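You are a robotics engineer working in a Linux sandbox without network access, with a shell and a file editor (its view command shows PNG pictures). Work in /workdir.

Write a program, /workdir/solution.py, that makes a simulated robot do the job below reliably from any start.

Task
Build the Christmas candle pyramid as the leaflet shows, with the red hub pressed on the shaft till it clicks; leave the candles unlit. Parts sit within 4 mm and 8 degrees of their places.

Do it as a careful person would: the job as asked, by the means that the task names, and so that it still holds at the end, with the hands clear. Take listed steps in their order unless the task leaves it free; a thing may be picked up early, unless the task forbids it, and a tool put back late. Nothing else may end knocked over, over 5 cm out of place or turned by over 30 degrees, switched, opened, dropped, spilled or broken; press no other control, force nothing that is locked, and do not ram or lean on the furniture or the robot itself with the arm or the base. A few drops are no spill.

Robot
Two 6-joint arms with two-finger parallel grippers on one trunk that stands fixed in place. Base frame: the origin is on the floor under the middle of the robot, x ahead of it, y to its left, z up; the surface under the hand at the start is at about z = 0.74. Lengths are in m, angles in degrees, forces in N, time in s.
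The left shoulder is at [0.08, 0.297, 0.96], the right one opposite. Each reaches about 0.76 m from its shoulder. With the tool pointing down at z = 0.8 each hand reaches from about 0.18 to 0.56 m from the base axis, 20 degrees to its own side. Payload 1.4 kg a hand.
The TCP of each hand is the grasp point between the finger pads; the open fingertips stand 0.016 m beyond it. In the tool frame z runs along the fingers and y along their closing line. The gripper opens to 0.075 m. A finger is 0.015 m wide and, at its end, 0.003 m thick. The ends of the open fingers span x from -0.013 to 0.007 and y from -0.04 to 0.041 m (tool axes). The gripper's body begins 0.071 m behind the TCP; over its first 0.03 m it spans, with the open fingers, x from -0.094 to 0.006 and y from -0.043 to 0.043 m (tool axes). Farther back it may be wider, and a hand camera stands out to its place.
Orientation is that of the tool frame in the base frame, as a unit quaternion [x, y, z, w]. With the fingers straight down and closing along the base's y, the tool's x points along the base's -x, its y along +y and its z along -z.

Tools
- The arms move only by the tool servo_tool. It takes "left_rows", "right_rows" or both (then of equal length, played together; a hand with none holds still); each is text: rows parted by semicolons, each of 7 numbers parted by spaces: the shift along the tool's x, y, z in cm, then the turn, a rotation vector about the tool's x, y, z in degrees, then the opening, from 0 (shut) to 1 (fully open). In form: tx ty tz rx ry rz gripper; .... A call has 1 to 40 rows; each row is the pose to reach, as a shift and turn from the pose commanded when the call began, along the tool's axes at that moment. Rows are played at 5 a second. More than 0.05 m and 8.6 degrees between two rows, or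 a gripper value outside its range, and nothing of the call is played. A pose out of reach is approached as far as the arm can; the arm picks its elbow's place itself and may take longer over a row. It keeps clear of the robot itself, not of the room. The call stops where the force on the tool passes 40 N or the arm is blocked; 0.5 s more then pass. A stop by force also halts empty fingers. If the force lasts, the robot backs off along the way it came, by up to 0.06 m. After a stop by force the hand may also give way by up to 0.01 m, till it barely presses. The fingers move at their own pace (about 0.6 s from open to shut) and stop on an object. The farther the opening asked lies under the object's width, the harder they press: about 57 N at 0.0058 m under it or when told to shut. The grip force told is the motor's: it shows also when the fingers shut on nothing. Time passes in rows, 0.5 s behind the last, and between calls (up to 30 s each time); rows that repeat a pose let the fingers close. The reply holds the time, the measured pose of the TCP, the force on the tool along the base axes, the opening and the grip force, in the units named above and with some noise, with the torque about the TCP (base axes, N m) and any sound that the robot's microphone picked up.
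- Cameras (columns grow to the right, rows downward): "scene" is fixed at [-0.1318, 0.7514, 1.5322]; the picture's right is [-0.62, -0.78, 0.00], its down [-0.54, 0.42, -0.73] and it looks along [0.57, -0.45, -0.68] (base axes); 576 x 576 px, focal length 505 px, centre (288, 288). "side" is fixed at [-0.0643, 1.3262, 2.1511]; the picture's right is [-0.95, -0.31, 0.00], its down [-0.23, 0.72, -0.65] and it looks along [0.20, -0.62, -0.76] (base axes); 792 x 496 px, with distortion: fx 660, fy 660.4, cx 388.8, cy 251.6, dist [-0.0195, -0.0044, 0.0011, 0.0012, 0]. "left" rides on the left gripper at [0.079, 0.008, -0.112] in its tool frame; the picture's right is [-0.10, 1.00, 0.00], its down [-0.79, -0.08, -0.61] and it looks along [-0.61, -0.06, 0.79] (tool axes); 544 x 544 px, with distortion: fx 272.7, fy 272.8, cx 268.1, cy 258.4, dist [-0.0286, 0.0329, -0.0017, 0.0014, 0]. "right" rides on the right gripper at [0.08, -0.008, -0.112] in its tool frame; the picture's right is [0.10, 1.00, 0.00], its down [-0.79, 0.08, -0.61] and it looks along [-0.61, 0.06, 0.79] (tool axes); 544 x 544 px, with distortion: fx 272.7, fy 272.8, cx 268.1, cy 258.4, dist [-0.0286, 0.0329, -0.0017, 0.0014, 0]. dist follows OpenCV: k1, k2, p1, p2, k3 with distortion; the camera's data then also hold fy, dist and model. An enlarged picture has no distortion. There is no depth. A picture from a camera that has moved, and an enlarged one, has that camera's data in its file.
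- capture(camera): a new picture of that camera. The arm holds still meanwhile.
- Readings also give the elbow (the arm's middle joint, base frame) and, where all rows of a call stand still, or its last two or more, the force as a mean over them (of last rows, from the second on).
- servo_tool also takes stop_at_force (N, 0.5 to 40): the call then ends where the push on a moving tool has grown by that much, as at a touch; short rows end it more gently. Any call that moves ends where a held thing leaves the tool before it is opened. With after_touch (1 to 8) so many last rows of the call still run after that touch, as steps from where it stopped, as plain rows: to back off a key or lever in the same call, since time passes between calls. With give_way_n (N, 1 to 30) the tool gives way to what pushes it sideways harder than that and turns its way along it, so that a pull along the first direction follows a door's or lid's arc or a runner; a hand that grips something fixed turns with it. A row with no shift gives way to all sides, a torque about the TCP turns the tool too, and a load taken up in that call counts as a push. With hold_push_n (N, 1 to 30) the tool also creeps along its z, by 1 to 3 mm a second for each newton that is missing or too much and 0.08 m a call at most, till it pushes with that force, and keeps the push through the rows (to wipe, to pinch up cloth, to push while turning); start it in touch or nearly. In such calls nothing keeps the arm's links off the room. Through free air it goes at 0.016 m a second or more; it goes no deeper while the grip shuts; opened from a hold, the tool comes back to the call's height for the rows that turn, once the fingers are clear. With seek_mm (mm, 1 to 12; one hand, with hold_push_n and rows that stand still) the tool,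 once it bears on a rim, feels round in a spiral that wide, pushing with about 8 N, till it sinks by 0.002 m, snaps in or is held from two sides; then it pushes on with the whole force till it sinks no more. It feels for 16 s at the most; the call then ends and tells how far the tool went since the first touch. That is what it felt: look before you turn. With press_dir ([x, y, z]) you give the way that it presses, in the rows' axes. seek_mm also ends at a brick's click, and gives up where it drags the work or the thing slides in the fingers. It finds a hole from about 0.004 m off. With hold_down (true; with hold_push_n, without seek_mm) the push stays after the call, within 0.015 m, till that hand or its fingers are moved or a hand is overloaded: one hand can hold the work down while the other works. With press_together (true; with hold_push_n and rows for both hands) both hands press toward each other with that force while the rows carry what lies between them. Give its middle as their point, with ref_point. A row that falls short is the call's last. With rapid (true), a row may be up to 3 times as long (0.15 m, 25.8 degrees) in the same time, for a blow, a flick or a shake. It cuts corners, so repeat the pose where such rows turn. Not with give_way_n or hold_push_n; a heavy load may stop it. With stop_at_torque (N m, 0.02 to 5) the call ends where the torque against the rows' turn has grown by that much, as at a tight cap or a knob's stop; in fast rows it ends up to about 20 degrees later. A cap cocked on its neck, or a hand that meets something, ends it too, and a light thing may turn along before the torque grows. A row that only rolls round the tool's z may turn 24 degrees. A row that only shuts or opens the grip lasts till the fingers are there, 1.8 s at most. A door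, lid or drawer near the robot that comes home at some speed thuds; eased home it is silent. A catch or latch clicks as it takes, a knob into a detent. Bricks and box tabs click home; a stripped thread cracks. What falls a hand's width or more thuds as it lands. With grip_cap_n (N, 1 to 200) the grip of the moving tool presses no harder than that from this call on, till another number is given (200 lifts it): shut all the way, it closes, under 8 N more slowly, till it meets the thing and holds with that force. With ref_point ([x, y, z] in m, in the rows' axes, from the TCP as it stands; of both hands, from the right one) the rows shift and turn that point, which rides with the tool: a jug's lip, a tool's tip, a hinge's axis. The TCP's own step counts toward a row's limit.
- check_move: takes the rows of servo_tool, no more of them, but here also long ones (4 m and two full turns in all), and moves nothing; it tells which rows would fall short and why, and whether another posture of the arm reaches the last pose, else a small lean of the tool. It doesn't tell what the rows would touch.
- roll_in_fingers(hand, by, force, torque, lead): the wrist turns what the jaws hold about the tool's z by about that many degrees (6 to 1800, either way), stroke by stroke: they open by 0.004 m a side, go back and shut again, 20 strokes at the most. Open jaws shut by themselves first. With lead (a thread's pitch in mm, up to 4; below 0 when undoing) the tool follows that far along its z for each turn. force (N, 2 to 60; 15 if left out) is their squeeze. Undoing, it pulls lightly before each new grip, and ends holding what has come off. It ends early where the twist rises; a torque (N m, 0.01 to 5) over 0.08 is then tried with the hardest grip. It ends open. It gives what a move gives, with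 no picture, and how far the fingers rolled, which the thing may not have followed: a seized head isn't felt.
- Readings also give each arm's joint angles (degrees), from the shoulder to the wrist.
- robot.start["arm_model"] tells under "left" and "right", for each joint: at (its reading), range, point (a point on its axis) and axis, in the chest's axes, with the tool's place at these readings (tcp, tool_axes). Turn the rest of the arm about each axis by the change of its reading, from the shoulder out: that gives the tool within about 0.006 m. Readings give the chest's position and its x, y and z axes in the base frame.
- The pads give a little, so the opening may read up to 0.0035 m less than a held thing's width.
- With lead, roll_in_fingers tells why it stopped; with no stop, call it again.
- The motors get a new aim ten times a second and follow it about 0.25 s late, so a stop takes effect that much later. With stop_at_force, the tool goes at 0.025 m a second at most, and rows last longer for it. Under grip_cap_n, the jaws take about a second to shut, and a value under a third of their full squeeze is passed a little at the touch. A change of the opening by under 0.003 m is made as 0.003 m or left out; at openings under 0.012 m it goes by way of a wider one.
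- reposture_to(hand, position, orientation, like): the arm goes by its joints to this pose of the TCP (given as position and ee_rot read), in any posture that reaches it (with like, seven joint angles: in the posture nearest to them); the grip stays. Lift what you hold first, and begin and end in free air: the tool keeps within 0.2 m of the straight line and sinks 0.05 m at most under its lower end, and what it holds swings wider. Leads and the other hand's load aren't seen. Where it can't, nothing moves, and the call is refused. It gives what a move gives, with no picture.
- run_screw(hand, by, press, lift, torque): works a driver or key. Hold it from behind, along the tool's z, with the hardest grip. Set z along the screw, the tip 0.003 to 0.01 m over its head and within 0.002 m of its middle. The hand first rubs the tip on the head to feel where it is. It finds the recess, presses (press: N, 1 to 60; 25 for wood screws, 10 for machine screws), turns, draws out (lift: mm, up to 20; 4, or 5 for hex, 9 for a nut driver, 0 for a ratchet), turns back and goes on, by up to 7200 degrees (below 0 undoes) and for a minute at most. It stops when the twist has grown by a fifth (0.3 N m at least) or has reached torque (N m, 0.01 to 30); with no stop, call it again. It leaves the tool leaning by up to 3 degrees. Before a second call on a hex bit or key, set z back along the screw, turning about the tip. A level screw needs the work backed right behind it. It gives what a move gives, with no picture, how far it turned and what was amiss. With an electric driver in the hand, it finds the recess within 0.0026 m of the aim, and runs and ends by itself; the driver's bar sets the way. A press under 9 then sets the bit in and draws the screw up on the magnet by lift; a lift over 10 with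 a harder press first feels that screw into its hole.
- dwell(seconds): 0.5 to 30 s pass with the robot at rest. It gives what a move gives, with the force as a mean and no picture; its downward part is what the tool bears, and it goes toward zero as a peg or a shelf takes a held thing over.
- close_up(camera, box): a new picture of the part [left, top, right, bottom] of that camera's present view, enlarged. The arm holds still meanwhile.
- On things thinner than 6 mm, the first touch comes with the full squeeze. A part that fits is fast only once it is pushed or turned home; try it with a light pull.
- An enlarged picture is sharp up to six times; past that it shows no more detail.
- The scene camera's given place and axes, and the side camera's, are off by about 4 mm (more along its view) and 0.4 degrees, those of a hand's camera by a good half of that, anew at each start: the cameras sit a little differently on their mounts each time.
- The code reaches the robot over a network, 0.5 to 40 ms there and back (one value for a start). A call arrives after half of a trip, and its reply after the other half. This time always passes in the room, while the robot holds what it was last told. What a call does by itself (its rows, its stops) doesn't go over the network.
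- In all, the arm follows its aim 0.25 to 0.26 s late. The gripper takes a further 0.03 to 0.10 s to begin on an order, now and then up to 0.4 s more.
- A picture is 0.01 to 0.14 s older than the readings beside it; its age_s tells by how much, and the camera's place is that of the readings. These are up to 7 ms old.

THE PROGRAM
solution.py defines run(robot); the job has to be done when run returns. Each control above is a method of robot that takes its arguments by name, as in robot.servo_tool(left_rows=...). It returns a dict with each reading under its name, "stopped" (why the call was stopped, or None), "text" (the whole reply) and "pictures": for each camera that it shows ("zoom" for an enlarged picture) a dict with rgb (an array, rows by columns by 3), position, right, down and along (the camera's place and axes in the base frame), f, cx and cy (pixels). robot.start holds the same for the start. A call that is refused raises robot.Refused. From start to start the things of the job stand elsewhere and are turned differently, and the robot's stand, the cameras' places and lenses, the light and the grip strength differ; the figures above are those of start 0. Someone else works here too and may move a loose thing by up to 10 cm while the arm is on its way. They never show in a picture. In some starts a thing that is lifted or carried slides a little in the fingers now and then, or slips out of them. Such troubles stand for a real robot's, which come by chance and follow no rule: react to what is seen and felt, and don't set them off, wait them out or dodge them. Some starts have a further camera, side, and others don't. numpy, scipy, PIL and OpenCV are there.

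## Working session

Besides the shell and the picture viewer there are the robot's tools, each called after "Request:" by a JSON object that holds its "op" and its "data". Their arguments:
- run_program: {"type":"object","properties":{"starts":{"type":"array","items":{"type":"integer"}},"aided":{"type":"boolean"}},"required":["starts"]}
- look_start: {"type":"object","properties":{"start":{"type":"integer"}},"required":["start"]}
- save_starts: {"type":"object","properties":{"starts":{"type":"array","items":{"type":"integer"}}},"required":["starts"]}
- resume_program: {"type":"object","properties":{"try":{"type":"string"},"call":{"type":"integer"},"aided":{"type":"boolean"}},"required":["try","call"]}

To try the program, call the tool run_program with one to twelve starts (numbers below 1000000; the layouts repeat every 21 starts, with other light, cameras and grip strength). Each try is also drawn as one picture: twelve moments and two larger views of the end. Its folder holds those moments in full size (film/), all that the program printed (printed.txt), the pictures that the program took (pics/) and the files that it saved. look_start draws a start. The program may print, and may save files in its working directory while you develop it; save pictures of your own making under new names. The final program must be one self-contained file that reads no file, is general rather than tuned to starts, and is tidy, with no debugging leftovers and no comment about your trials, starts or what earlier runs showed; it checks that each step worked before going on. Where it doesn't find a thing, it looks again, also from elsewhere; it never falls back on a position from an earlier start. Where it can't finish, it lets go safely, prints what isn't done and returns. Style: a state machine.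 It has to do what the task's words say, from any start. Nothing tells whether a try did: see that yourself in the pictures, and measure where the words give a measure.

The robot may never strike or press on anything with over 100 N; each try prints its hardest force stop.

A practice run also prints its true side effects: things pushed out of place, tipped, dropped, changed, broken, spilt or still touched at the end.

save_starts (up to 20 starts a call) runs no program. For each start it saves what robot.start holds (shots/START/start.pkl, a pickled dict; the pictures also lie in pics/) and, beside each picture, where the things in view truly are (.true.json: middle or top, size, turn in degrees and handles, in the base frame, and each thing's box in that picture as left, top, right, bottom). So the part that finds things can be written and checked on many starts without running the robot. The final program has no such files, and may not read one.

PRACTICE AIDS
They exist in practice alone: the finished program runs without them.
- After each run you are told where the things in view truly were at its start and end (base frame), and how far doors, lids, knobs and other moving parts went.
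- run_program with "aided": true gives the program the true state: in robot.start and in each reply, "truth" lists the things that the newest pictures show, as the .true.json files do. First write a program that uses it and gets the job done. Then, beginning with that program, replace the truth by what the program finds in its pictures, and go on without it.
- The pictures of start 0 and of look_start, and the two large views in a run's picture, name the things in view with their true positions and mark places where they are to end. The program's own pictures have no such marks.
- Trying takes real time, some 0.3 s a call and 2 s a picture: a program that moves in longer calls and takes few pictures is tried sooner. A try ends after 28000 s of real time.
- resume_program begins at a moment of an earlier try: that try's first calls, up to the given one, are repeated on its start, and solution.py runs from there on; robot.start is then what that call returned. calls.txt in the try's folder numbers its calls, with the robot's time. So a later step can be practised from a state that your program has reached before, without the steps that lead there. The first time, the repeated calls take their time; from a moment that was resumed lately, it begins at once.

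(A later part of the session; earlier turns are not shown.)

View /workdir/runs/043_start192/film.png

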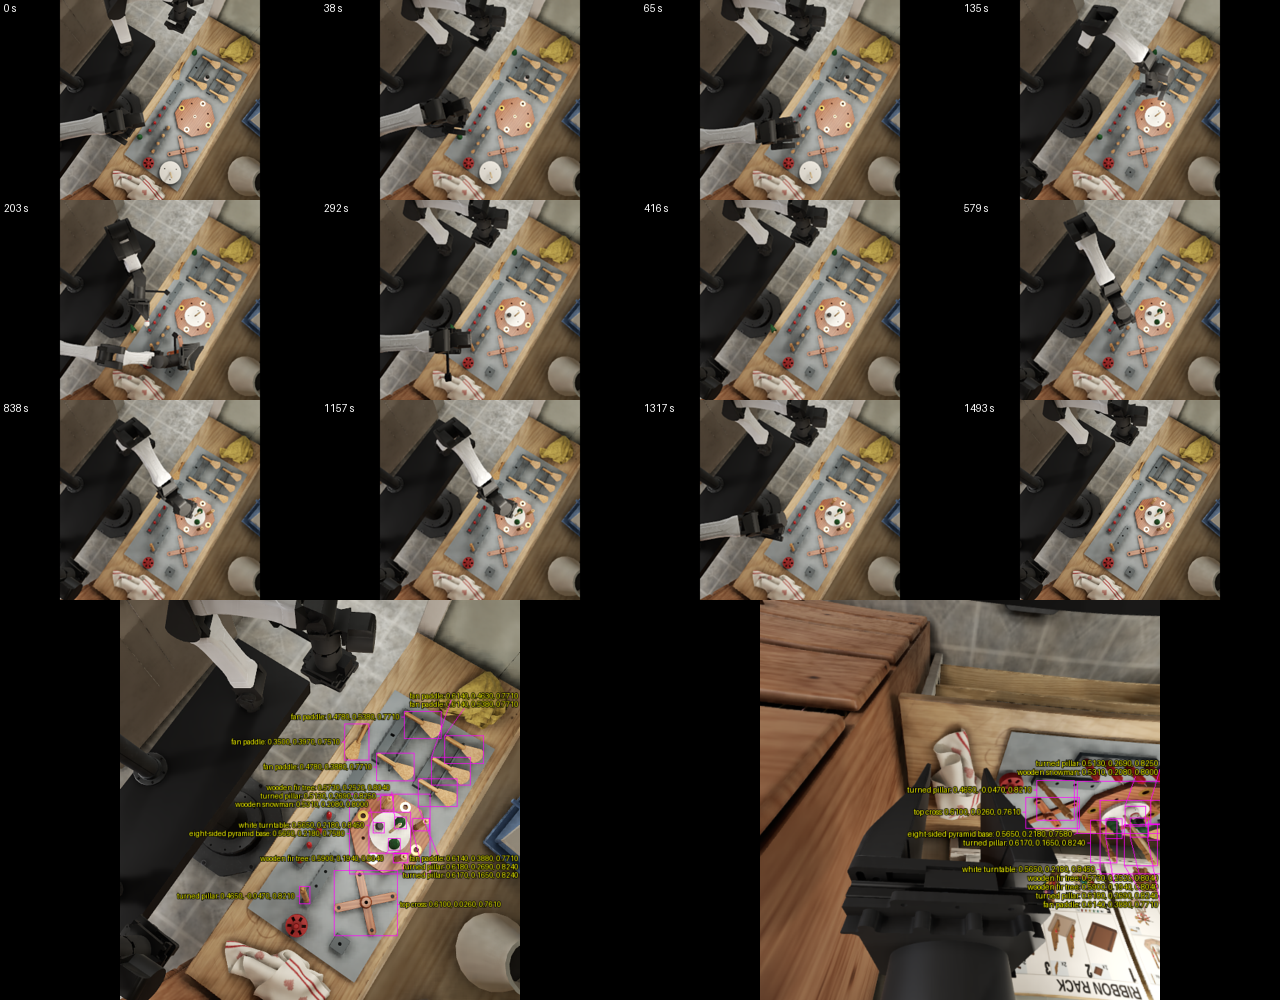

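View /workdir/runs/043_start199/film.png

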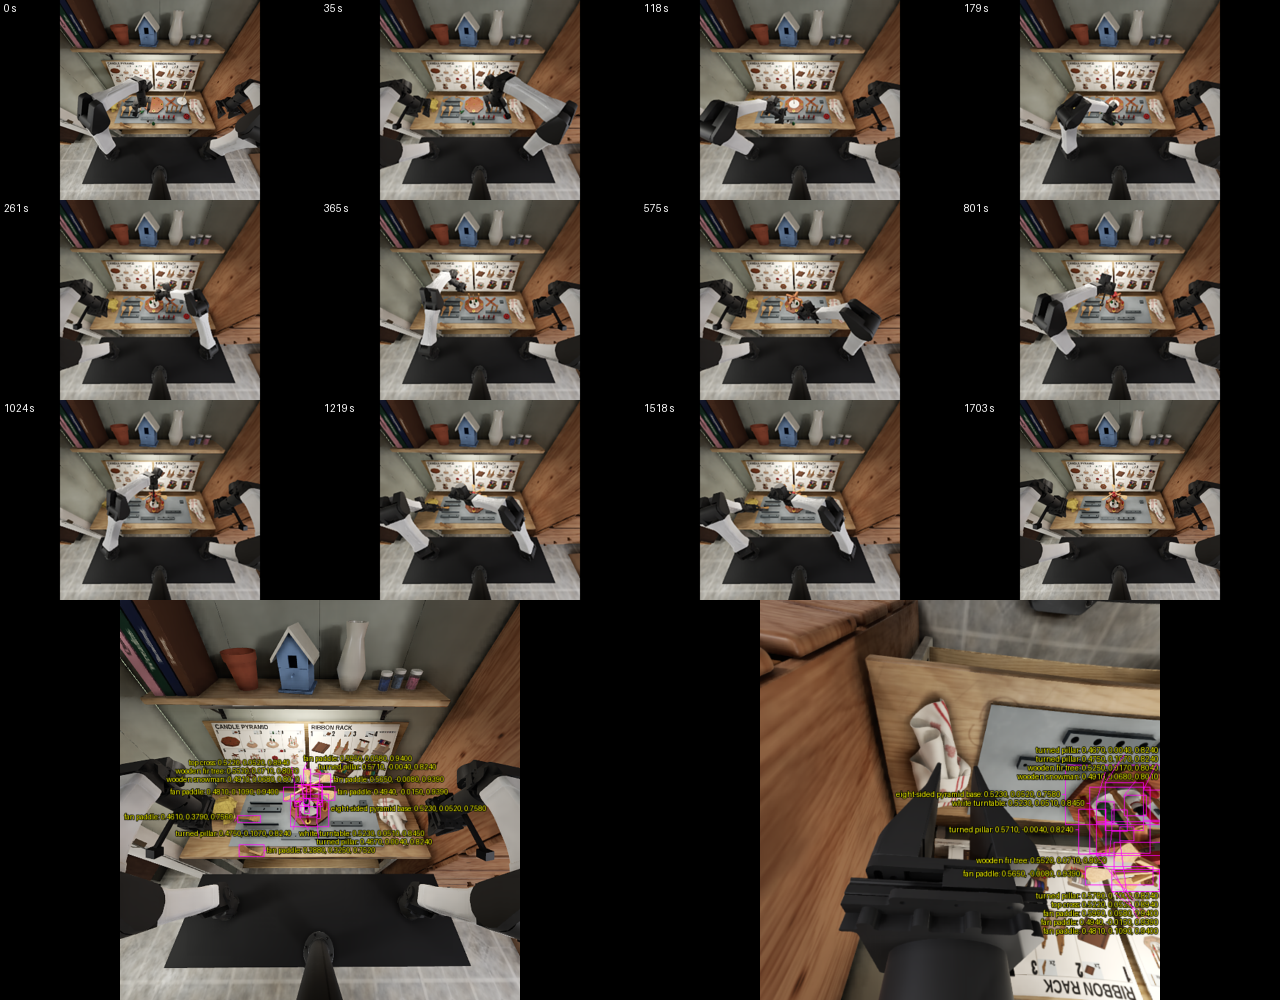

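```bash
cd /workdir; cat src/k_job.py
```

```text
# ---------------------------------------------------------------------------------------------
# The job as a state machine. Each state is a method that returns the next state.
# ---------------------------------------------------------------------------------------------

Step = collections.namedtuple('Step', 'name seats pivot')
LOOSELY, SQUARELY = vec(2.3, 2.3, 1.4, 1.8, 1.8, 1.8), vec(1, 1, 1, 1, 1, 0.7)
MOST_STATES, MOST_TROUBLES, MOST_TROUBLES_IN_A_ROW = 700, 40, 9


class NoRoute(NoWay):
    """No grips have been found that bring a part to its seat."""


class Job:
    def __init__(self, robot):
        self.robot, self.world = robot, World(robot)
        self.hands = Hands(self.world)
        self.base, self.turntable, self.snowman, self.cross, self.hub = (
            self.world.named(name)[0] for name in ('base', 'turntable', 'snowman', 'cross', 'hub'))
        base, turntable = self.base, self.turntable

        def seats(carrier, radius, angles, z, *sizes):
            return [Seat(carrier, pose(polar(radius * MM, angle * DEG, z * MM), rz(angle * DEG)), *sizes) for angle in angles]

        self.steps = [Step('turntable', seats(base, 0, [0], 6, 12), None),
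                      Step('snowman', seats(turntable, 35, [180], 16, 7), turntable),
                      Step('tree', seats(turntable, 35, [60, -60], 16, 7), turntable),
                      Step('pillar', seats(base, 73.5, [45, -45, 135, -135], 8, 10), None),
                      Step('cross', seats(base, 0, [0], 133, 12, 2, 56), None),
                      Step('candle', seats(base, 85, [0, 90, -90, 180], 6, 12), base),
                      Step('hub', seats(turntable, 0, [30], 165, 15, 6), turntable),
                      Step('paddle', seats(self.hub, 19, range(0, 360, 60), 7, 13), turntable)]
        self.step, self.route, self.trouble, self.motion = None, NO_ROUTE, None, None
        self.shaken, self.heading, self.most_seated = False, None, 0
        self.tries, self.troubles, self.surveys = collections.Counter(), 0, 0

    def run(self, state=None):
        state = state or self.survey
        for _ in range(MOST_STATES):
            log('==', state.__name__, 'call', self.robot.n, 'cpu %.0f' % time.process_time())
            try:
                state = state()
            except Exception as trouble:
                log('!! trouble', repr(trouble), '' if isinstance(trouble, (Blocked, Lost)) else __import__('traceback').format_exc())
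                self.trouble, self.troubles, self.shaken = trouble, self.troubles + 1, self.shaken or not isinstance(trouble, NoWay)
                state = self.recover if self.troubles < MOST_TROUBLES and self.may('recover', MOST_TROUBLES_IN_A_ROW) else None
            if state is None:
                break
        self.finish()

    def may(self, what, most):
        """Counts a try at something since the last part was seated. Returns whether it is allowed."""
        self.tries[what] += 1
        return self.tries[what] <= most

    def free_seats(self, step):
        return [seat for seat in step.seats if not any(part.seat is seat for part in self.world.parts)]

    # ----- finding the parts

    def survey(self):
        """Looks over the whole kit, checks what is known of each part and searches for the others."""
        world, views = self.world, []
        left, right = world.arms
        if not world.things:
            right.glide(right.stand @ pose((0.27, -0.22, 1.02), tool_axes(0, 0)), 30 * MM)
        for arm in world.arms:
            if arm.gain is None and arm is right:
                right.anchor = left.stand @ pose(right.root)
                right.moved_to(right.reading)
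            if arm.gain is None:
                world.find_tray(arm)
            else:
                arm.forget()
            stations = [(spot + world.rng.normal(0, 0.015, 2) * bool(self.surveys), slant + world.rng.normal(0, 0.15, 2) * bool(self.surveys), spin)
                        for spot, slant, spin in STATIONS[arm.side]]
            taken = world.tour(arm, stations, 0.35)
            if len(taken) < len(stations):
                world.find_tray(arm)
                taken = world.tour(arm, stations, 0.35)
            views += taken
        unchecked = [thing for thing in world.things if not world.holder(thing)]
        for _ in range(4):
            for thing in sorted(unchecked, key=lambda thing: len(thing.chain())):
                if all(part.known for part in thing.chain()):
                    unchecked.remove(thing)
                    self.check(thing, views)
            self.search_seats(views)
            if len(world.things) == len(world.parts) and not unchecked:
                break
            world.find(views, *WHOLE_KIT)
        self.shaken = False
        self.surveys += 1
        return self.survey if len(world.things) < len(world.parts) and self.may('search', 1) else self.choose

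    def check(self, thing, views):
        """What has been built is given up only after a closer look. While it sits, it stays where it was measured."""
        def sits():
            return not thing.seat or self.fixed(thing) or thing.seat.takes(thing, LOOSELY)

        if thing is self.turntable and thing.seat:
            self.world.find_turn(thing, self.hub, views)
        measured = thing.local
        shown = self.world.confirm(thing, thing.T, views, True)
        if not (shown and sits()) and (thing.seat or len(self.world.riders(thing)) > 1):
            shown = self.hands.examine(thing)
            log('   examined', thing.kind.name, shown, thing.seat and thing.seat.miss(thing) / vec(MM, MM, MM, DEG, DEG, DEG))
        elif thing.seat:
            thing.local = measured
        if not shown:
            thing.lose()
        elif not sits():
            thing.unseat()

    def fixed(self, thing):
        """Whether later parts sit on the thing, and so show that it sits well, or shut it in."""
        if thing.kind.name in ('pillar', 'tree', 'snowman'):
            return bool(self.cross.seat)
        return thing in (self.turntable, self.cross, self.hub) and self.hub.fast or len(self.world.riders(thing)) > 1

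    def search_seats(self, views):
        """A part that has slipped from the fingers may have fallen into its place."""
        for step in self.steps:
            for seat in self.free_seats(step):
                if not (seat.carrier.seat or seat.carrier is self.base and self.base.known):
                    continue
                loose = [part for part in self.world.named(step.name) if not part.parent]
                part = next((part for part in loose if part.known and seat.takes(part, LOOSELY)), None) or next(
                    (part for part in loose if not part.known), None)
                known = part and part.known
                if known or part and self.world.confirm(part, seat.T, views, False, 0.42):
                    shown = self.hands.examine(part)
                    part.known = shown or known
                    if shown:
                        part.attach(seat.carrier, part.covariance)
                        part.seat = seat
                        if not (seat.takes(part, 1.15) or self.fixed(part) and seat.takes(part, vec(2, 2, 1.2, 2, 2, 99))):
                            part.unseat()

    # ----- the leaflet's steps

    def choose(self):
        """Takes up the first step that isn't done."""
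        world, base = self.world, self.base
        seated = sum(bool(part.seat) for part in world.parts)
        if seated > self.most_seated:
            self.most_seated, self.tries = seated, collections.Counter()
            for arm in world.arms:
                arm.shyness /= 2
        if self.shaken:
            return self.survey
        self.step = next((step for step in self.steps if self.free_seats(step)), None)
        if self.hub.seat and not self.hub.fast:
            return self.press
        if self.step is None:
            return self.inspect
        if self.step.name not in ('hub', 'paddle') and not self.tries['turn'] and not world.loads() and base.known:
            twist = 0 if self.heading is None else wrap(yaw_of(base.T) - self.heading)
            if abs(twist) > 12 * DEG and self.may('turn back', 3):
                self.motion = base, -twist, np.zeros(3)
                return self.steer
            if base.T[0, 3] > 18 * MM and self.may('shift', 2):
                self.motion = base, 0.0, vec(0, np.clip(base.T[1, 3], -20 * MM, 20 * MM), 0) - base.T[:3, 3] * (1, 1, 0)
                return self.steer
        return self.plan

    def router(self, tight=False):
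        """Parts that lie on the base come first, and so do seats at the back, as the parts in front would be in the way."""
        world, step = self.world, self.step
        things = [thing for thing in world.named(step.name) if thing.known and not thing.seat]
        if not things or not all(part.known for part in step.seats[0].carrier.chain()):
            raise NoWay('not in sight: ' + ', '.join(part.kind.name for part in world.parts if not part.known))
        things = ([thing for thing in things if world.holder(thing)]
                  or [thing for thing in things if norm((thing.middle - self.base.middle)[:2]) < 100 * MM and thing.failures < 4]
                  or [thing for thing in things if not buried(world, thing)] or things)
        seats = self.free_seats(step)
        if step.name in ('pillar', 'tree'):
            farthest = max(seat.T[0, 3] for seat in seats)
            seats = [seat for seat in seats if seat.T[0, 3] > farthest - 40 * MM]
        return Router(world, things, seats[:1] if step.name == 'candle' else seats, step.pivot or self.base, self.route, tight)

    def turns(self):
        """The turns of the step's pivot that are worth a thought."""
        span = 0 if not self.step.pivot else 90 if self.step.pivot is self.base else 45 if self.step.name == 'hub' else 180
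        return [turn * DEG for turn in range(15 - span, span, 15) if turn]

    def plan(self):
        """Chooses how the next part gets to its seat. The longer that takes, the less it asks of a route."""
        world, step = self.world, self.step
        if step.name == 'snowman' and self.snowman.known:
            self.hands.study(self.snowman)
        t0 = time.time()  # dev
        turns, good = self.turns(), GOOD - max(self.tries['pass'] + self.tries['turn'] - 2, 0) * MM
        route = self.router().best(turns, good)
        if not route.score or route.score < 3 * MM and not world.loads():
            tight = self.router(tight=True).best(turns, good)
            route = tight if tight.score > 1.4 * route.score else route
        log('   route', step.name, '%.1f' % (route.score * 1000), [(g.arm.side, round(math.acos(-g.G[2, 2]) / DEG), np.round(apply(g.G, (-.003, 0, .006)) * 1000)) for g in route.grips], 'turn %.0f' % (route.turn / DEG), '%.1fs' % (time.time() - t0))
        if not route.score:
            return self.uncover
        self.route = route
        if route.turn and not (route.grips and (world.loads() or self.router().spoils(route))):
            self.tries['turn'] += 1
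            self.motion = step.pivot, route.turn, np.zeros(3)
            return self.steer
        return self.take if not world.holder(route.thing) else self.hand_over if route.grips else self.put

    def uncover(self):
        """A paddle that lies under the fan may come free between two of those that are fitted.
        A part for which there is still no grip may have been mistaken, and is searched for anew."""
        router, turn = self.router(tight=True), 0
        if self.step.name == 'paddle' and not router.holder and self.may('uncover', 4):
            turn = router.uncovering(self.turns())
        if not turn:
            if not router.holder and not self.may('trust', 2):
                router.things[0].lose()
            raise NoRoute('no grip brings the %s to its place' % self.step.name)
        self.motion = self.turntable, turn, np.zeros(3)
        return self.steer

    def steer(self):
        """Turns the rotor or the base, or shifts the base, stroke by stroke."""
        world = self.world
        carrier, turn, shift = self.motion
        handles = world.riders(self.hub) if carrier is self.turntable and self.hub.fast else [carrier]
        handle, grip, share = stroke(world, handles, carrier, turn, shift)
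        if not grip:
            raise NoWay('the %s cannot be moved' % carrier.kind.name)
        log('   stroke', carrier.kind.name, handle.kind.name, grip.arm.side, 'lean %.0f' % (math.acos(-grip.G[2, 2]) / DEG), 'at', grip.G[:3, 3] * 1000, '%.0f' % (turn / DEG), shift * 1000, 'share %.2f' % share, '%.1f' % (grip.score * 1000))
        before = carrier.T
        if carrier is self.base and self.heading is None:
            self.heading = yaw_of(before)
        self.hands.steer(handle, carrier, grip, turn * share, shift * share)
        moved = gap(before, carrier.T)
        log('   moved', moved[:3] * 1000, moved[3:] / DEG)
        self.motion = carrier, turn and turn - moved[5], shift * (1 - share)
        more = abs(self.motion[1]) > 7 * DEG or share < 1 and np.any(shift)
        return self.steer if more and self.may('stroke', 12) else self.plan if world.loads() else self.choose

    def take(self):
        thing, grip = self.route.thing, self.route.grips[0]
        thing.misses.append(grip.G)
        self.hands.take(thing, grip)
        thing.misses.clear()
        return self.plan

    def hand_over(self):
        thing, grip = self.route.thing, self.route.grips[1]
        self.tries['pass'] += 1
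        thing.misses.append(grip.G)
        self.hands.hand_over(thing, grip, self.route.posture)
        thing.misses.clear()
        return self.plan

    def put(self):
        """The cross slides down the shaft, over its shoulder, before it meets the pillars."""
        thing, guides = self.route.thing, []
        arm = self.world.holder(thing)
        score, seat, T = self.router().seating(0.0)
        log('   put', arm.side, 'lean %.0f' % (math.acos(-T[2, 2]) / DEG), seat.T[:3, 3] * 1000, '%.1f' % (score * 1000))
        if thing is self.cross:
            axes = (inv(self.turntable.T) @ seat.T)[:3, :3]
            guides = [Seat(self.turntable, pose(EZ * z * MM, axes), 8, 5.5) for z in (172, 156)]
        clicks = arm.clicks
        self.hands.put(arm, guides + [seat], T)
        self.hub.fast |= thing is self.hub and arm.clicks > clicks
        return self.plan if arm.held else self.verify

    def verify(self):
        """A part that doesn't sit well is taken out and put in again."""
        thing, leeway = self.route.thing, 1.0
        if thing is self.snowman:
            self.hands.study(thing)
            leeway = SQUARELY if self.tries['again'] < 2 else leeway
        sits = thing.fast or thing.seat.takes(thing, leeway) or self.hands.examine(thing) and thing.seat.takes(thing, 1.15 * leeway)
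        if not sits and self.may('again', 4):
            thing.unseat()
        return self.choose

    def press(self):
        grip = pressing_grip(self.world, self.hub)
        if not grip or not self.may('press', 4):
            raise NoWay('the hub cannot be pressed home')
        clicks = grip.arm.clicks
        try:
            self.hands.press(self.hub, grip)
        finally:
            self.hub.fast = grip.arm.clicks > clicks
        self.hub.fast |= self.tries['press'] > 1 and self.hub.seat.miss(self.hub)[2] > -0.7 * MM
        if self.hub.fast:
            self.hub.local = inv(self.turntable.T) @ self.hub.seat.goal(self.hub)
        return self.choose

    def inspect(self):
        """Brings the snowman to the front and looks everything over once more."""
        turn = -yaw_of(self.turntable.local)
        if abs(turn) > 5 * DEG and self.may('front', 3):
            self.motion = self.turntable, turn, np.zeros(3)
            return self.steer
        return self.survey if self.may('inspect', 1) else None

    # ----- troubles and the end

    def recover(self):
        """Frees the hands. A part that is still in one is kept, unless it can't be made out or fails again and again."""
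        self.hands.get_free(self.trouble)
        if self.route.thing:
            self.route.thing.failures += 1
        patience = 2 if isinstance(self.trouble, NoRoute) else 4
        for arm in self.world.arms:
            if arm.held:
                if not self.hands.regain(arm) or not arm.held.failures % patience:
                    return self.lay_down
                if not isinstance(self.trouble, Lost) or self.trouble.thing is arm.held:
                    return self.plan
        return self.survey

    def lay_down(self):
        self.hands.lay_down(next(arm for arm in self.world.arms if arm.held))
        return self.survey

    def finish(self):
        """Empties the hands, takes them away and tells what isn't done."""
        for arm in self.world.arms:
            if arm.held:
                    self.hands.lay_down(arm)
            for arm in self.world.arms:
                arm.held = None
            self.hands.get_free(self.trouble)
        for arm in self.world.arms:
                self.world.park(arm)
        undone = ['%s (%d)' % (step.name, len(self.free_seats(step))) for step in self.steps if self.free_seats(step)]
        undone += ['pressing the hub'] * (not self.hub.fast)
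        print('Not done: %s. Last trouble: %s.' % (', '.join(undone), self.trouble) if undone else 'The pyramid is built.')


def run(robot):
    Job(robot).run()
```

```bash
cd /workdir; cat src/j_hands.py
```

```text
# ---------------------------------------------------------------------------------------------
# Handling: each step is aimed and checked through the hands' cameras.
# ---------------------------------------------------------------------------------------------

HOVER = 5 * MM
STUCK = 11.5


class Lost(Exception):
    """A thing is not where it was believed to be."""

    def __init__(self, thing):
        super().__init__('the %s is not where it was' % thing.kind.name)
        self.thing = thing


def resting(scale):
    """How a thing may slide and turn on what it lies on."""
    return spread(vec(1, 1, 0.2) * scale, vec(0.15, 0.15, 1) * scale)


def in_hand(thing, scale):
    """How a thing may shift and swing between the pads, in the tool's axes."""
    lever = np.eye(6)
    lever[:3, 3:] = np.cross(thing.local[:3, 3], np.eye(3))
    return lever @ spread(vec(2, 0.5, 2) * scale, vec(1.5, 4, 1.5) * scale) @ lever.T


def play(thing, scale):
    """How a thing may have moved, and each of the parts that carry it."""
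    noises = {}
    for part in thing.chain():
        if isinstance(part, Thing):
            if part.parent is None:
                noises[part] = resting(scale) if part.kind.holds else spread(vec(1, 1, 0) * scale, vec(0, 0, 0.6) * scale)
            elif isinstance(part.parent, Thing):
                noises[part] = spread(vec(0.3, 0.3, 0.15) * scale, vec(0.6, 0.6, 0 if part.fast else 4 if part.kind.round else 2) * scale)
            else:
                noises[part] = in_hand(part, scale / 2)
    return noises


def stirred(T, radius, count):
    """Poses on a level spiral out from T, and T again."""
    return [shifted(T, polar(radius * math.sqrt(k / count), k * 1.1)) for k in range(count + 1)] + [T]


class Hands:
    def __init__(self, world):
        self.world = world

    def sight(self, eyes, things, scale, reaches, spot=None, wide=2, least=0.42, content=0.62):
        """Measures things, and what carries them, in enlarged pictures of a spot from each of the eyes and whole
        ones from so many of them. Unless it is content with their support, it searches wider.
        Raises Lost for one that has less than the least. A carrier vouches for what is hidden on or behind it,
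        and a round one shows its turn by what it carries."""
        spot = spot or (things[0].middle, things[0].shape.radius * 1.15 + 5 * MM)
        views = [arm.snap() for arm in eyes[:wide]] + [arm.snap(*spot) for arm in eyes]
        loose = things + [rider for rider in self.world.things if rider.parent in things and rider.parent.kind.round]

        def support(fit, thing):
            share, count = fit.support(thing)
            if count >= 40:
                return share
            return support(fit, thing.parent) if thing.seat else share * (count >= 20) if len(things) == 1 else 1

        def attempt(scale, reaches):
            fit = self.world.match(eyes, views, {part: noise for thing in loose for part, noise in play(thing, scale).items()}, reaches)
            shares = [support(fit, thing) for thing in things]
            return min(shares), things[np.argmin(shares)], fit

        share, weakest, fit = attempt(scale, reaches)
        if share < content:
            wider = attempt(7, (20, 12, 6, *reaches[-2:]))
            if wider[0] > max(share + 0.12, 0.55):
                share, weakest, fit = wider
        if share < least:
            raise Lost(weakest)
        self.world.accept(fit)
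        return views

    def face(self, thing, views):
        """Finds out which way the snowman faces, or which side of a paddle is up."""
        solids = [solid for solid in self.world.solids() if solid is not thing]
        if thing.kind.name == 'snowman':
            thing.facing = respin(thing, thing.facing + spin_scores(thing.T, thing.shape.spots, views, solids + [thing]))
            log('   facing', '%.1f' % thing.facing.max(), '%.1f' % thing.facing[12:-12].max(), 'yaw %.0f' % (yaw_of(thing.T) / DEG))
        elif thing.shape.flat:
            own, twin = twins(Frame(thing.T, None, thing.shape))
            merits = [refine(frame, views, solids, 1, (4, 2, 1.2))[1] for frame in (own, twin)]
            log('   twin', np.array(merits))
            if merits[1] > merits[0] + 1:
                thing.local = thing.local @ inv(thing.T) @ twin.T

    def try_swings(self, thing, views):
        """A stepped outline nearly fits at a wrong swing between the pads, too. Takes another that fits clearly better."""
        start, covariance, results = thing.local, thing.covariance, []
        for swing in (0, -12, 12):
            thing.local = turned(start, ry(swing * DEG), PADS)
            fit = Fit(views, [thing], self.world.solids(), {thing: in_hand(thing, 1)}, (4, 2, 1.2))
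            share = fit.support(thing)[0]
            results.append((share, thing.local, fit.spread(thing)) if swing else (max(share + 0.07, 0.6), start, covariance))
        _, thing.local, thing.covariance = max(results, key=operator.itemgetter(0))
        if thing.local is not start: log('   swung', [round(r[0], 2) for r in results], gap(start, thing.local) / vec(MM, MM, MM, DEG, DEG, DEG))  # dev

    def study(self, thing):
        """Looks at the snowman from one side after another till it is clear which way it faces."""
        for k in range(4):
            if thing.facing[0] - max(thing.facing[12:-12].max(), 0) > 4:
                break
            toward = -thing.T[:3, 0] - 0.5 * EZ + self.world.rng.normal(0, 0.2 * k, 3)
            with contextlib.suppress(NoWay):
                self.face(thing, self.sight([self.world.go_to_see(thing, toward)], [thing], 1, (8, 4, 2, 1.2)))

    def examine(self, thing):
        """Whether a close look, from one side or another, shows a thing about where it is believed to be."""
        inward = unit(thing.chain()[-1].middle - thing.middle + 5 * MM * EX) * (1, 1, 0)
        for k in range(4):
            with contextlib.suppress(Lost, NoWay):
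                arm = self.world.go_to_see(thing, inward + vec(0.5, 0, -0.8) + self.world.rng.normal(0, 0.3 * k, 3))
                self.face(thing, self.sight([arm], [thing], 2, (7, 4, 2, 1.2), least=0.5))
                if thing.kind.name == 'snowman':
                    self.study(thing)
                return True
        return False

    def close_on(self, thing, grip):
        """Goes to just behind the grip's pose, aims, goes in and shuts the fingers.
        Where there is little room, or a finger lands on something, it aims again from close by."""
        arm, near = grip.arm, 12 * MM
        self.world.travel(arm, arm.angles(thing.T @ grip.G @ pose((0, 0, -BACK_OFF)))[0], grip.opening)
        self.sight([arm], [thing], 2, (9, 5, 2.5, 1.2), least=0.35 if self.world.holder(thing) else 0.42)
        arm.glide(thing.T @ grip.G @ pose((0, 0, -near)), 10 * MM)
        back, landings = near * (not thing.kind.holds or grip.opening < grip.width + TAKE_GAP - MM), 0
        for patience in itertools.count():
            if patience > 10 or landings > 2 or patience and arm.force @ arm.hand.T[:3, 2] < -22:
                raise Blocked('the fingers do not get round the %s' % thing.kind.name)
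            goal = grip.G @ pose((0, 0, -back))
            arm.hover(thing.T @ goal)
            self.sight([arm], [thing], 0.5, (4, 2, 1.2), least=0.12)
            miss = gap(arm.hand.T, thing.T @ goal)[:3] @ arm.hand.T[:3, :3]
            log('   grasp', 'near' if back else 'miss', miss * 1000, arm.force)
            aimed = (np.abs(miss) < (vec(2.2, 1.5, 2.2) + vec(0.37, 0.45, 0.37) * patience) * MM).all()
            landed = miss[2] > 4 * MM and not back
            if aimed and not back:
                break
            if aimed or landed:
                back, arm.droop, landings = near - back, arm.droop * aimed, landings + landed
        arm.set_grip(0)
        log('   width', arm.width * 1000, grip.width * 1000)
        if not max(grip.width - 5 * MM, EMPTY) < arm.width < grip.width + 6 * MM:
            arm.set_grip(grip.opening)
            raise Lost(thing)

    def hold(self, arm, thing):
        thing.attach(arm.hand, spread(0.5, 0.5))
        thing.local = inv(thing.kind.squared(inv(thing.local), arm.width))
        arm.held, thing.seat, thing.facing = thing, None, thing.facing * 0.6

    def open(self, arm):
        arm.held = None
        arm.set_grip(arm.width + LEAVE_GAP + 2 * MM)

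    def ways_out(self, arm):
        """Poses a little way off, the freest first."""
        T = arm.hand.T
        ways = unit(vec(*filter(any, itertools.product((-1, 0, 1), repeat=3)))) @ T[:3, :3].T
        poses = shifted(T, ways * np.linspace(0.25, 1, 4)[:, None, None] * BACK_OFF)
        q, room = arm.angles(poses)
        clear = self.world.space(arm).clearance(q, arm.width, arm.load()).reshape(room.shape)
        merit = 2 * clear.min(0) + clear[-1] + 10 * MM * ways @ (EZ if arm.held else -T[:3, 2]) + np.minimum(room[-1], 0)
        return poses[-1, np.argsort(-merit)[:5]]

    def withdraw(self, arm, T, speed):
        """Goes to a pose or, if that is out of reach, some other way into the open."""
        try:
            arm.glide(T, speed)
        except (NoWay, Short) as trouble:
            log('   withdraw', repr(trouble))
            for T in self.ways_out(arm):
                with contextlib.suppress(NoWay, Short):
                    arm.glide(T, speed)
                    return arm.settle()
            raise

    def back_off(self, arm):
        self.withdraw(arm, arm.hand.T @ pose((0, 0, -BACK_OFF)), 8 * MM)

    def lift(self, arm):
        """Raises the hand till what it holds is clear of all else."""
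        T = shifted(arm.hand.T, np.outer((25, 35, 45, 55, 65), EZ) * MM)
        q, room = arm.angles(T)
        clear = self.world.space(arm).clearance(q, arm.width, arm.load())
        self.withdraw(arm, T[np.argmax((room > 0) & (clear > 2 * MM))], 6 * MM)

    def glance(self, arm):
        """Measures the held thing with the hand's own camera. The fingers may hide too much of it,
        unless it is a paddle that isn't seen edge-on."""
        if arm.width < EMPTY:
            raise Lost(arm.held)
        try:
            self.face(arm.held, self.sight([arm], [arm.held], 2, (7, 4, 2, 1.2), least=0.6))
        except Lost:
            arm.held.covariance = arm.held.covariance + in_hand(arm.held, 1)
            if arm.held.shape.flat and arm.width > THIN:
                raise

    def take(self, thing, grip):
        arm = grip.arm
        self.world.park(self.world.other(arm))
        self.close_on(thing, grip)
        T = arm.hand.T
        self.hold(arm, thing)
        self.lift(arm)
        log('   lifted', arm.force)
        if arm.force[2] < -STUCK:
            arm.glide(T, 4 * MM)
            thing.unseat()
            self.open(arm)
            raise Blocked('the %s is stuck' % thing.kind.name)
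        self.glance(arm)

    def hand_over(self, thing, grip, posture):
        world, taker = self.world, grip.arm
        giver = world.other(taker)
        world.park(taker)
        world.travel(giver, posture)
        self.glance(giver)
        self.close_on(thing, grip)
        self.hold(taker, thing)
        self.open(giver)
        self.back_off(giver)
        self.glance(taker)
        world.park(giver)

    def measure(self, eyes, seat, scale, reaches, strain=0.0, wide=1):
        """How far the held thing is off a seat's axis and above its floor."""
        arm, thing = eyes[0], eyes[0].held
        spot = (seat.T[:3, 3] + EZ * seat.depth + thing.middle) / 2, max(50 * MM, 0.85 * thing.shape.radius)
        arm.strain, sunk = strain, -seat.miss(thing)[2] < seat.depth - 5 * MM
        try:
            views = self.sight(eyes, [thing, seat.carrier], scale, reaches, spot, wide, 0.3, 0.42 if sunk else 0.62)
        finally:
            arm.strain = 0.0
        if wide > 1:
            self.face(thing, views)
        if len(eyes) > 1 and not strain and thing.kind.name in ('tree', 'snowman'):
            self.try_swings(thing, views)
        miss = seat.miss(thing)
        log('   at', (miss[:3] + EZ * seat.depth) * 1000, miss[3:] / DEG, 'short', arm.shortfall() * 1000, arm.force)
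        return norm(miss[:2]), -miss[2]

    def oversee(self, arm, seat, afresh=False):
        """Brings the other hand's camera to see the held thing over a seat, and measures. Returns the arms that see."""
        mouth = seat.T[:3, 3] + EZ * seat.depth
        eyes = self.world.watch(arm, mouth + np.vstack([with_z(ring(12 * MM, 4), z * MM) for z in (2, 20)]), [arm.held], afresh)
        log('   eyes', len(eyes), [unit(mouth - eye.camera.T[:3, 3]) for eye in eyes], norm(mouth - eyes[-1].camera.T[:3, 3]))
        self.measure(eyes, seat, 2, (8, 4, 2, 1.2), wide=2)
        return eyes

    def insert(self, eyes, seat):
        """Lines the held thing up over a seat, feels for the hole and lowers the thing into it.
        After some misses it looks from another side. Returns the arms that see."""
        arm, thing = eyes[0], eyes[0].held

        def over(height):
            return shifted(seat.goal(thing), EZ * height) @ inv(thing.local)

        for attempt in range(8):
            if attempt in (3, 6):
                eyes = self.oversee(arm, seat, afresh=True)
            for _ in range(3):
                arm.hover(over(seat.depth + HOVER))
                if self.measure(eyes, seat, 0.5, (4, 2, 1))[0] < 2.2 * MM:
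                    break
            arm.creep([over(seat.depth + MM)] + stirred(over(seat.depth - 3.5 * MM), min(1.5 + attempt / 2, 3) * MM, 6 + 2 * attempt))
            aside, height = self.measure(eyes, seat, 0.6, (4, 2, 1), 0.3)
            stalls = 0
            while height > seat.slack and stalls < 3:
                if height > seat.depth - 1.5 * MM and (aside > 1.1 * MM or stalls):
                    break
                before, push = height, 2 * stalls + 1.5 * (seat.slack < 2 * MM)
                arm.creep(stirred(over(max(height - (4 if stalls else 9) * MM, 0)), MM, 5), push)
                aside, height = self.measure(eyes, seat, 0.7, (5, 2.5, 1.2), push / 6)
                stalls += height > before - 1.5 * MM
            if height <= seat.slack + 1.2 * MM * (stalls > 2):
                return eyes
            arm.creep([shifted(arm.hand.T, EZ * (seat.depth + 2 * HOVER - height))])
        raise Blocked('it does not go in')

    def put(self, arm, seats, T):
        """Brings the held thing through some guides into the last of the seats, where the hand's pose will be T."""
        world, thing, seat = self.world, arm.held, seats[-1]
        world.park(world.other(arm))
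        world.travel(arm, arm.angles(shifted(T, (seats[0].T - seat.T)[:3, 3] + EZ * (seats[0].depth + 15 * MM)))[0])
        eyes = self.oversee(arm, seats[0])
        if norm(seats[0].miss(thing)[3:]) > 20 * DEG:
            return
        for stage in seats:
            eyes = self.insert(eyes, stage)
        arm.creep([arm.hand.T])
        thing.attach(seat.carrier, spread(0.8, 1.5))
        thing.seat, thing.facing = seat, thing.facing * 0.3
        self.open(arm)
        self.back_off(arm)
        self.face(thing, self.sight(eyes, [thing, seat.carrier], 1.5, (5, 2.5, 1.2), content=0.42))
        log('   final', seat.miss(thing) / vec(MM, MM, MM, DEG, DEG, DEG), 'at', thing.local[:3, 3] * 1000)

    def press(self, thing, grip):
        """Presses a thing straight down, harder and harder, till it clicks."""
        arm = grip.arm
        self.world.park(self.world.other(arm))
        self.close_on(thing, grip)
        T, clicks = arm.hand.T, arm.clicks
        T = shifted(T, EZ * min(thing.seat.miss(thing)[2], 0))
        log('   press', arm.side, 'lead', arm.lead(arm.q, -EZ * 25) / DEG, 'miss', thing.seat.miss(thing)[:3] * 1000)
        for push in np.linspace(0, MOST_PUSH, 11)[1:]:
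            clicked = arm.clicks > clicks
            arm.creep([T, T], push)
            log('   push', push, 'defl', (arm.aim() - arm.reading) / DEG, 'force', arm.force, 'short', arm.shortfall() * 1000)
            if clicked or arm.clicks > clicks and arm.force[2] > 28:
                break
        arm.creep([T])
        self.open(arm)
        self.back_off(arm)
        self.sight([arm], [thing], 2, (7, 4, 2, 1.2))
        log('   pressed', thing.seat.miss(thing) / vec(MM, MM, MM, DEG, DEG, DEG), 'at', thing.local[:3, 3] * 1000, 'base', thing.chain()[-1].T[:3, 3] * 1000)

    def steer(self, handle, carrier, grip, turn, shift):
        """Turns and shifts a carrier by a handle: itself or a part that sits on it."""
        arm = grip.arm
        self.world.park(self.world.other(arm))
        self.close_on(handle, grip)
        start, parent = arm.hand.T, carrier.parent
        shares = np.linspace(0, 1, 2 + int(max(abs(turn) / (5 * DEG), norm(shift) / (5 * MM))))[1:]
        goals, lead = np.array([steering(carrier, turn * share, shift * share) @ start for share in shares]), np.zeros(3)
        try:
            arm.follow(arm.angles(goals)[0], 8 * MM)
            for _ in range(3):
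                lag = (goals[-1] - arm.hand.T)[:3, 3] * (1, 1, 0)
                log('   lag', lag * 1000, arm.force)
                if norm(lag) > 5 * MM and norm(lead + lag) < 40 * MM and arm.angles(shifted(goals[-1], lead + lag))[1] > 0:
                    lead = lead + lag
                    arm.glide(shifted(goals[-1], lead), 6 * MM)
            if lead.any():
                arm.creep([arm.hand.T])
        finally:
            motion = arm.hand.T @ inv(start)
            drift = (apply(motion, carrier.T[:3, 3]) - carrier.T[:3, 3]) * (1, 1, 0)
            T = steering(carrier, yaw_of(motion), drift * (parent is None)) @ carrier.T
            carrier.local = T if parent is None else inv(parent.T) @ T
        log('   steered', yaw_of(motion) / DEG, drift * 1000, arm.force)
        self.open(arm)
        self.back_off(arm)
        self.sight([arm], [handle], 3, (12, 7, 3.5, 1.5))

    # ----- after a trouble

    def get_free(self, trouble=None):
        """Finds out what the hands still hold. An empty one opens and backs off; then a full one rises."""
        world, stopped = self.world, isinstance(trouble, Stopped)
        reply = world.arms[0].robot.dwell(seconds=1)
        for arm in world.arms:
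            arm.take_in(reply)
            arm.droop, arm.command = np.zeros(3), arm.read_pose(reply) if stopped else arm.command
            if arm.held and (arm.width < EMPTY or '(%s hand): the held thing left' % arm.side in str(trouble)):
                arm.held.lose()
                arm.held = None
        for arm in sorted(world.arms, key=lambda arm: bool(arm.held)):
            if not arm.held and not arm.grip:
                self.open(arm)
            with contextlib.suppress(NoWay, Short):
                if world.space(arm).clearance(arm.q, arm.width, arm.load()) < 6 * MM:
                    self.lift(arm) if arm.held else self.back_off(arm)
            if stopped:
                arm.settle()

    def regain(self, arm):
        """Finds the held thing, however it has slid between the pads. Returns whether it did."""
        world, thing, pads = self.world, arm.held, arm.hand.T[:3, 3]
        eyes = world.watch(arm, pads + with_z(ring(25 * MM, 4), -20 * MM), [thing])
        views = world.look(eyes, pads - EZ * 0.4 * thing.shape.radius, 1.6 * thing.shape.radius, (9, 5, 2.5))[0]
        solids, believed = [solid for solid in world.solids() if solid is not thing], thing.local
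        for _ in range(4):
            frames = [Frame(T, None, thing.shape) for T in slid_poses(thing, views, world.rng)]
            frame, share = best_fit(frames, views, solids, 3, (9, 5, 2.5), False)
            thing.local = inv(arm.hand.T) @ frame.T
            if share > 0.7:
                break
        log('   regain', '%.2f' % share, gap(believed, thing.local) / vec(MM, MM, MM, DEG, DEG, DEG))
        if share < 0.5:
            thing.local = believed
            return False
        thing.covariance, thing.facing = spread(1.5, 2), thing.facing * 0.6
        return True

    def lay_down(self, arm):
        world, thing = self.world, arm.held
        world.park(world.other(arm))
        T = resting_pose(world, arm)
        world.travel(arm, arm.angles(shifted(T, EZ * 20 * MM))[0])
        arm.glide(T, 4 * MM)
        thing.unseat()
        self.open(arm)
        self.back_off(arm)
```

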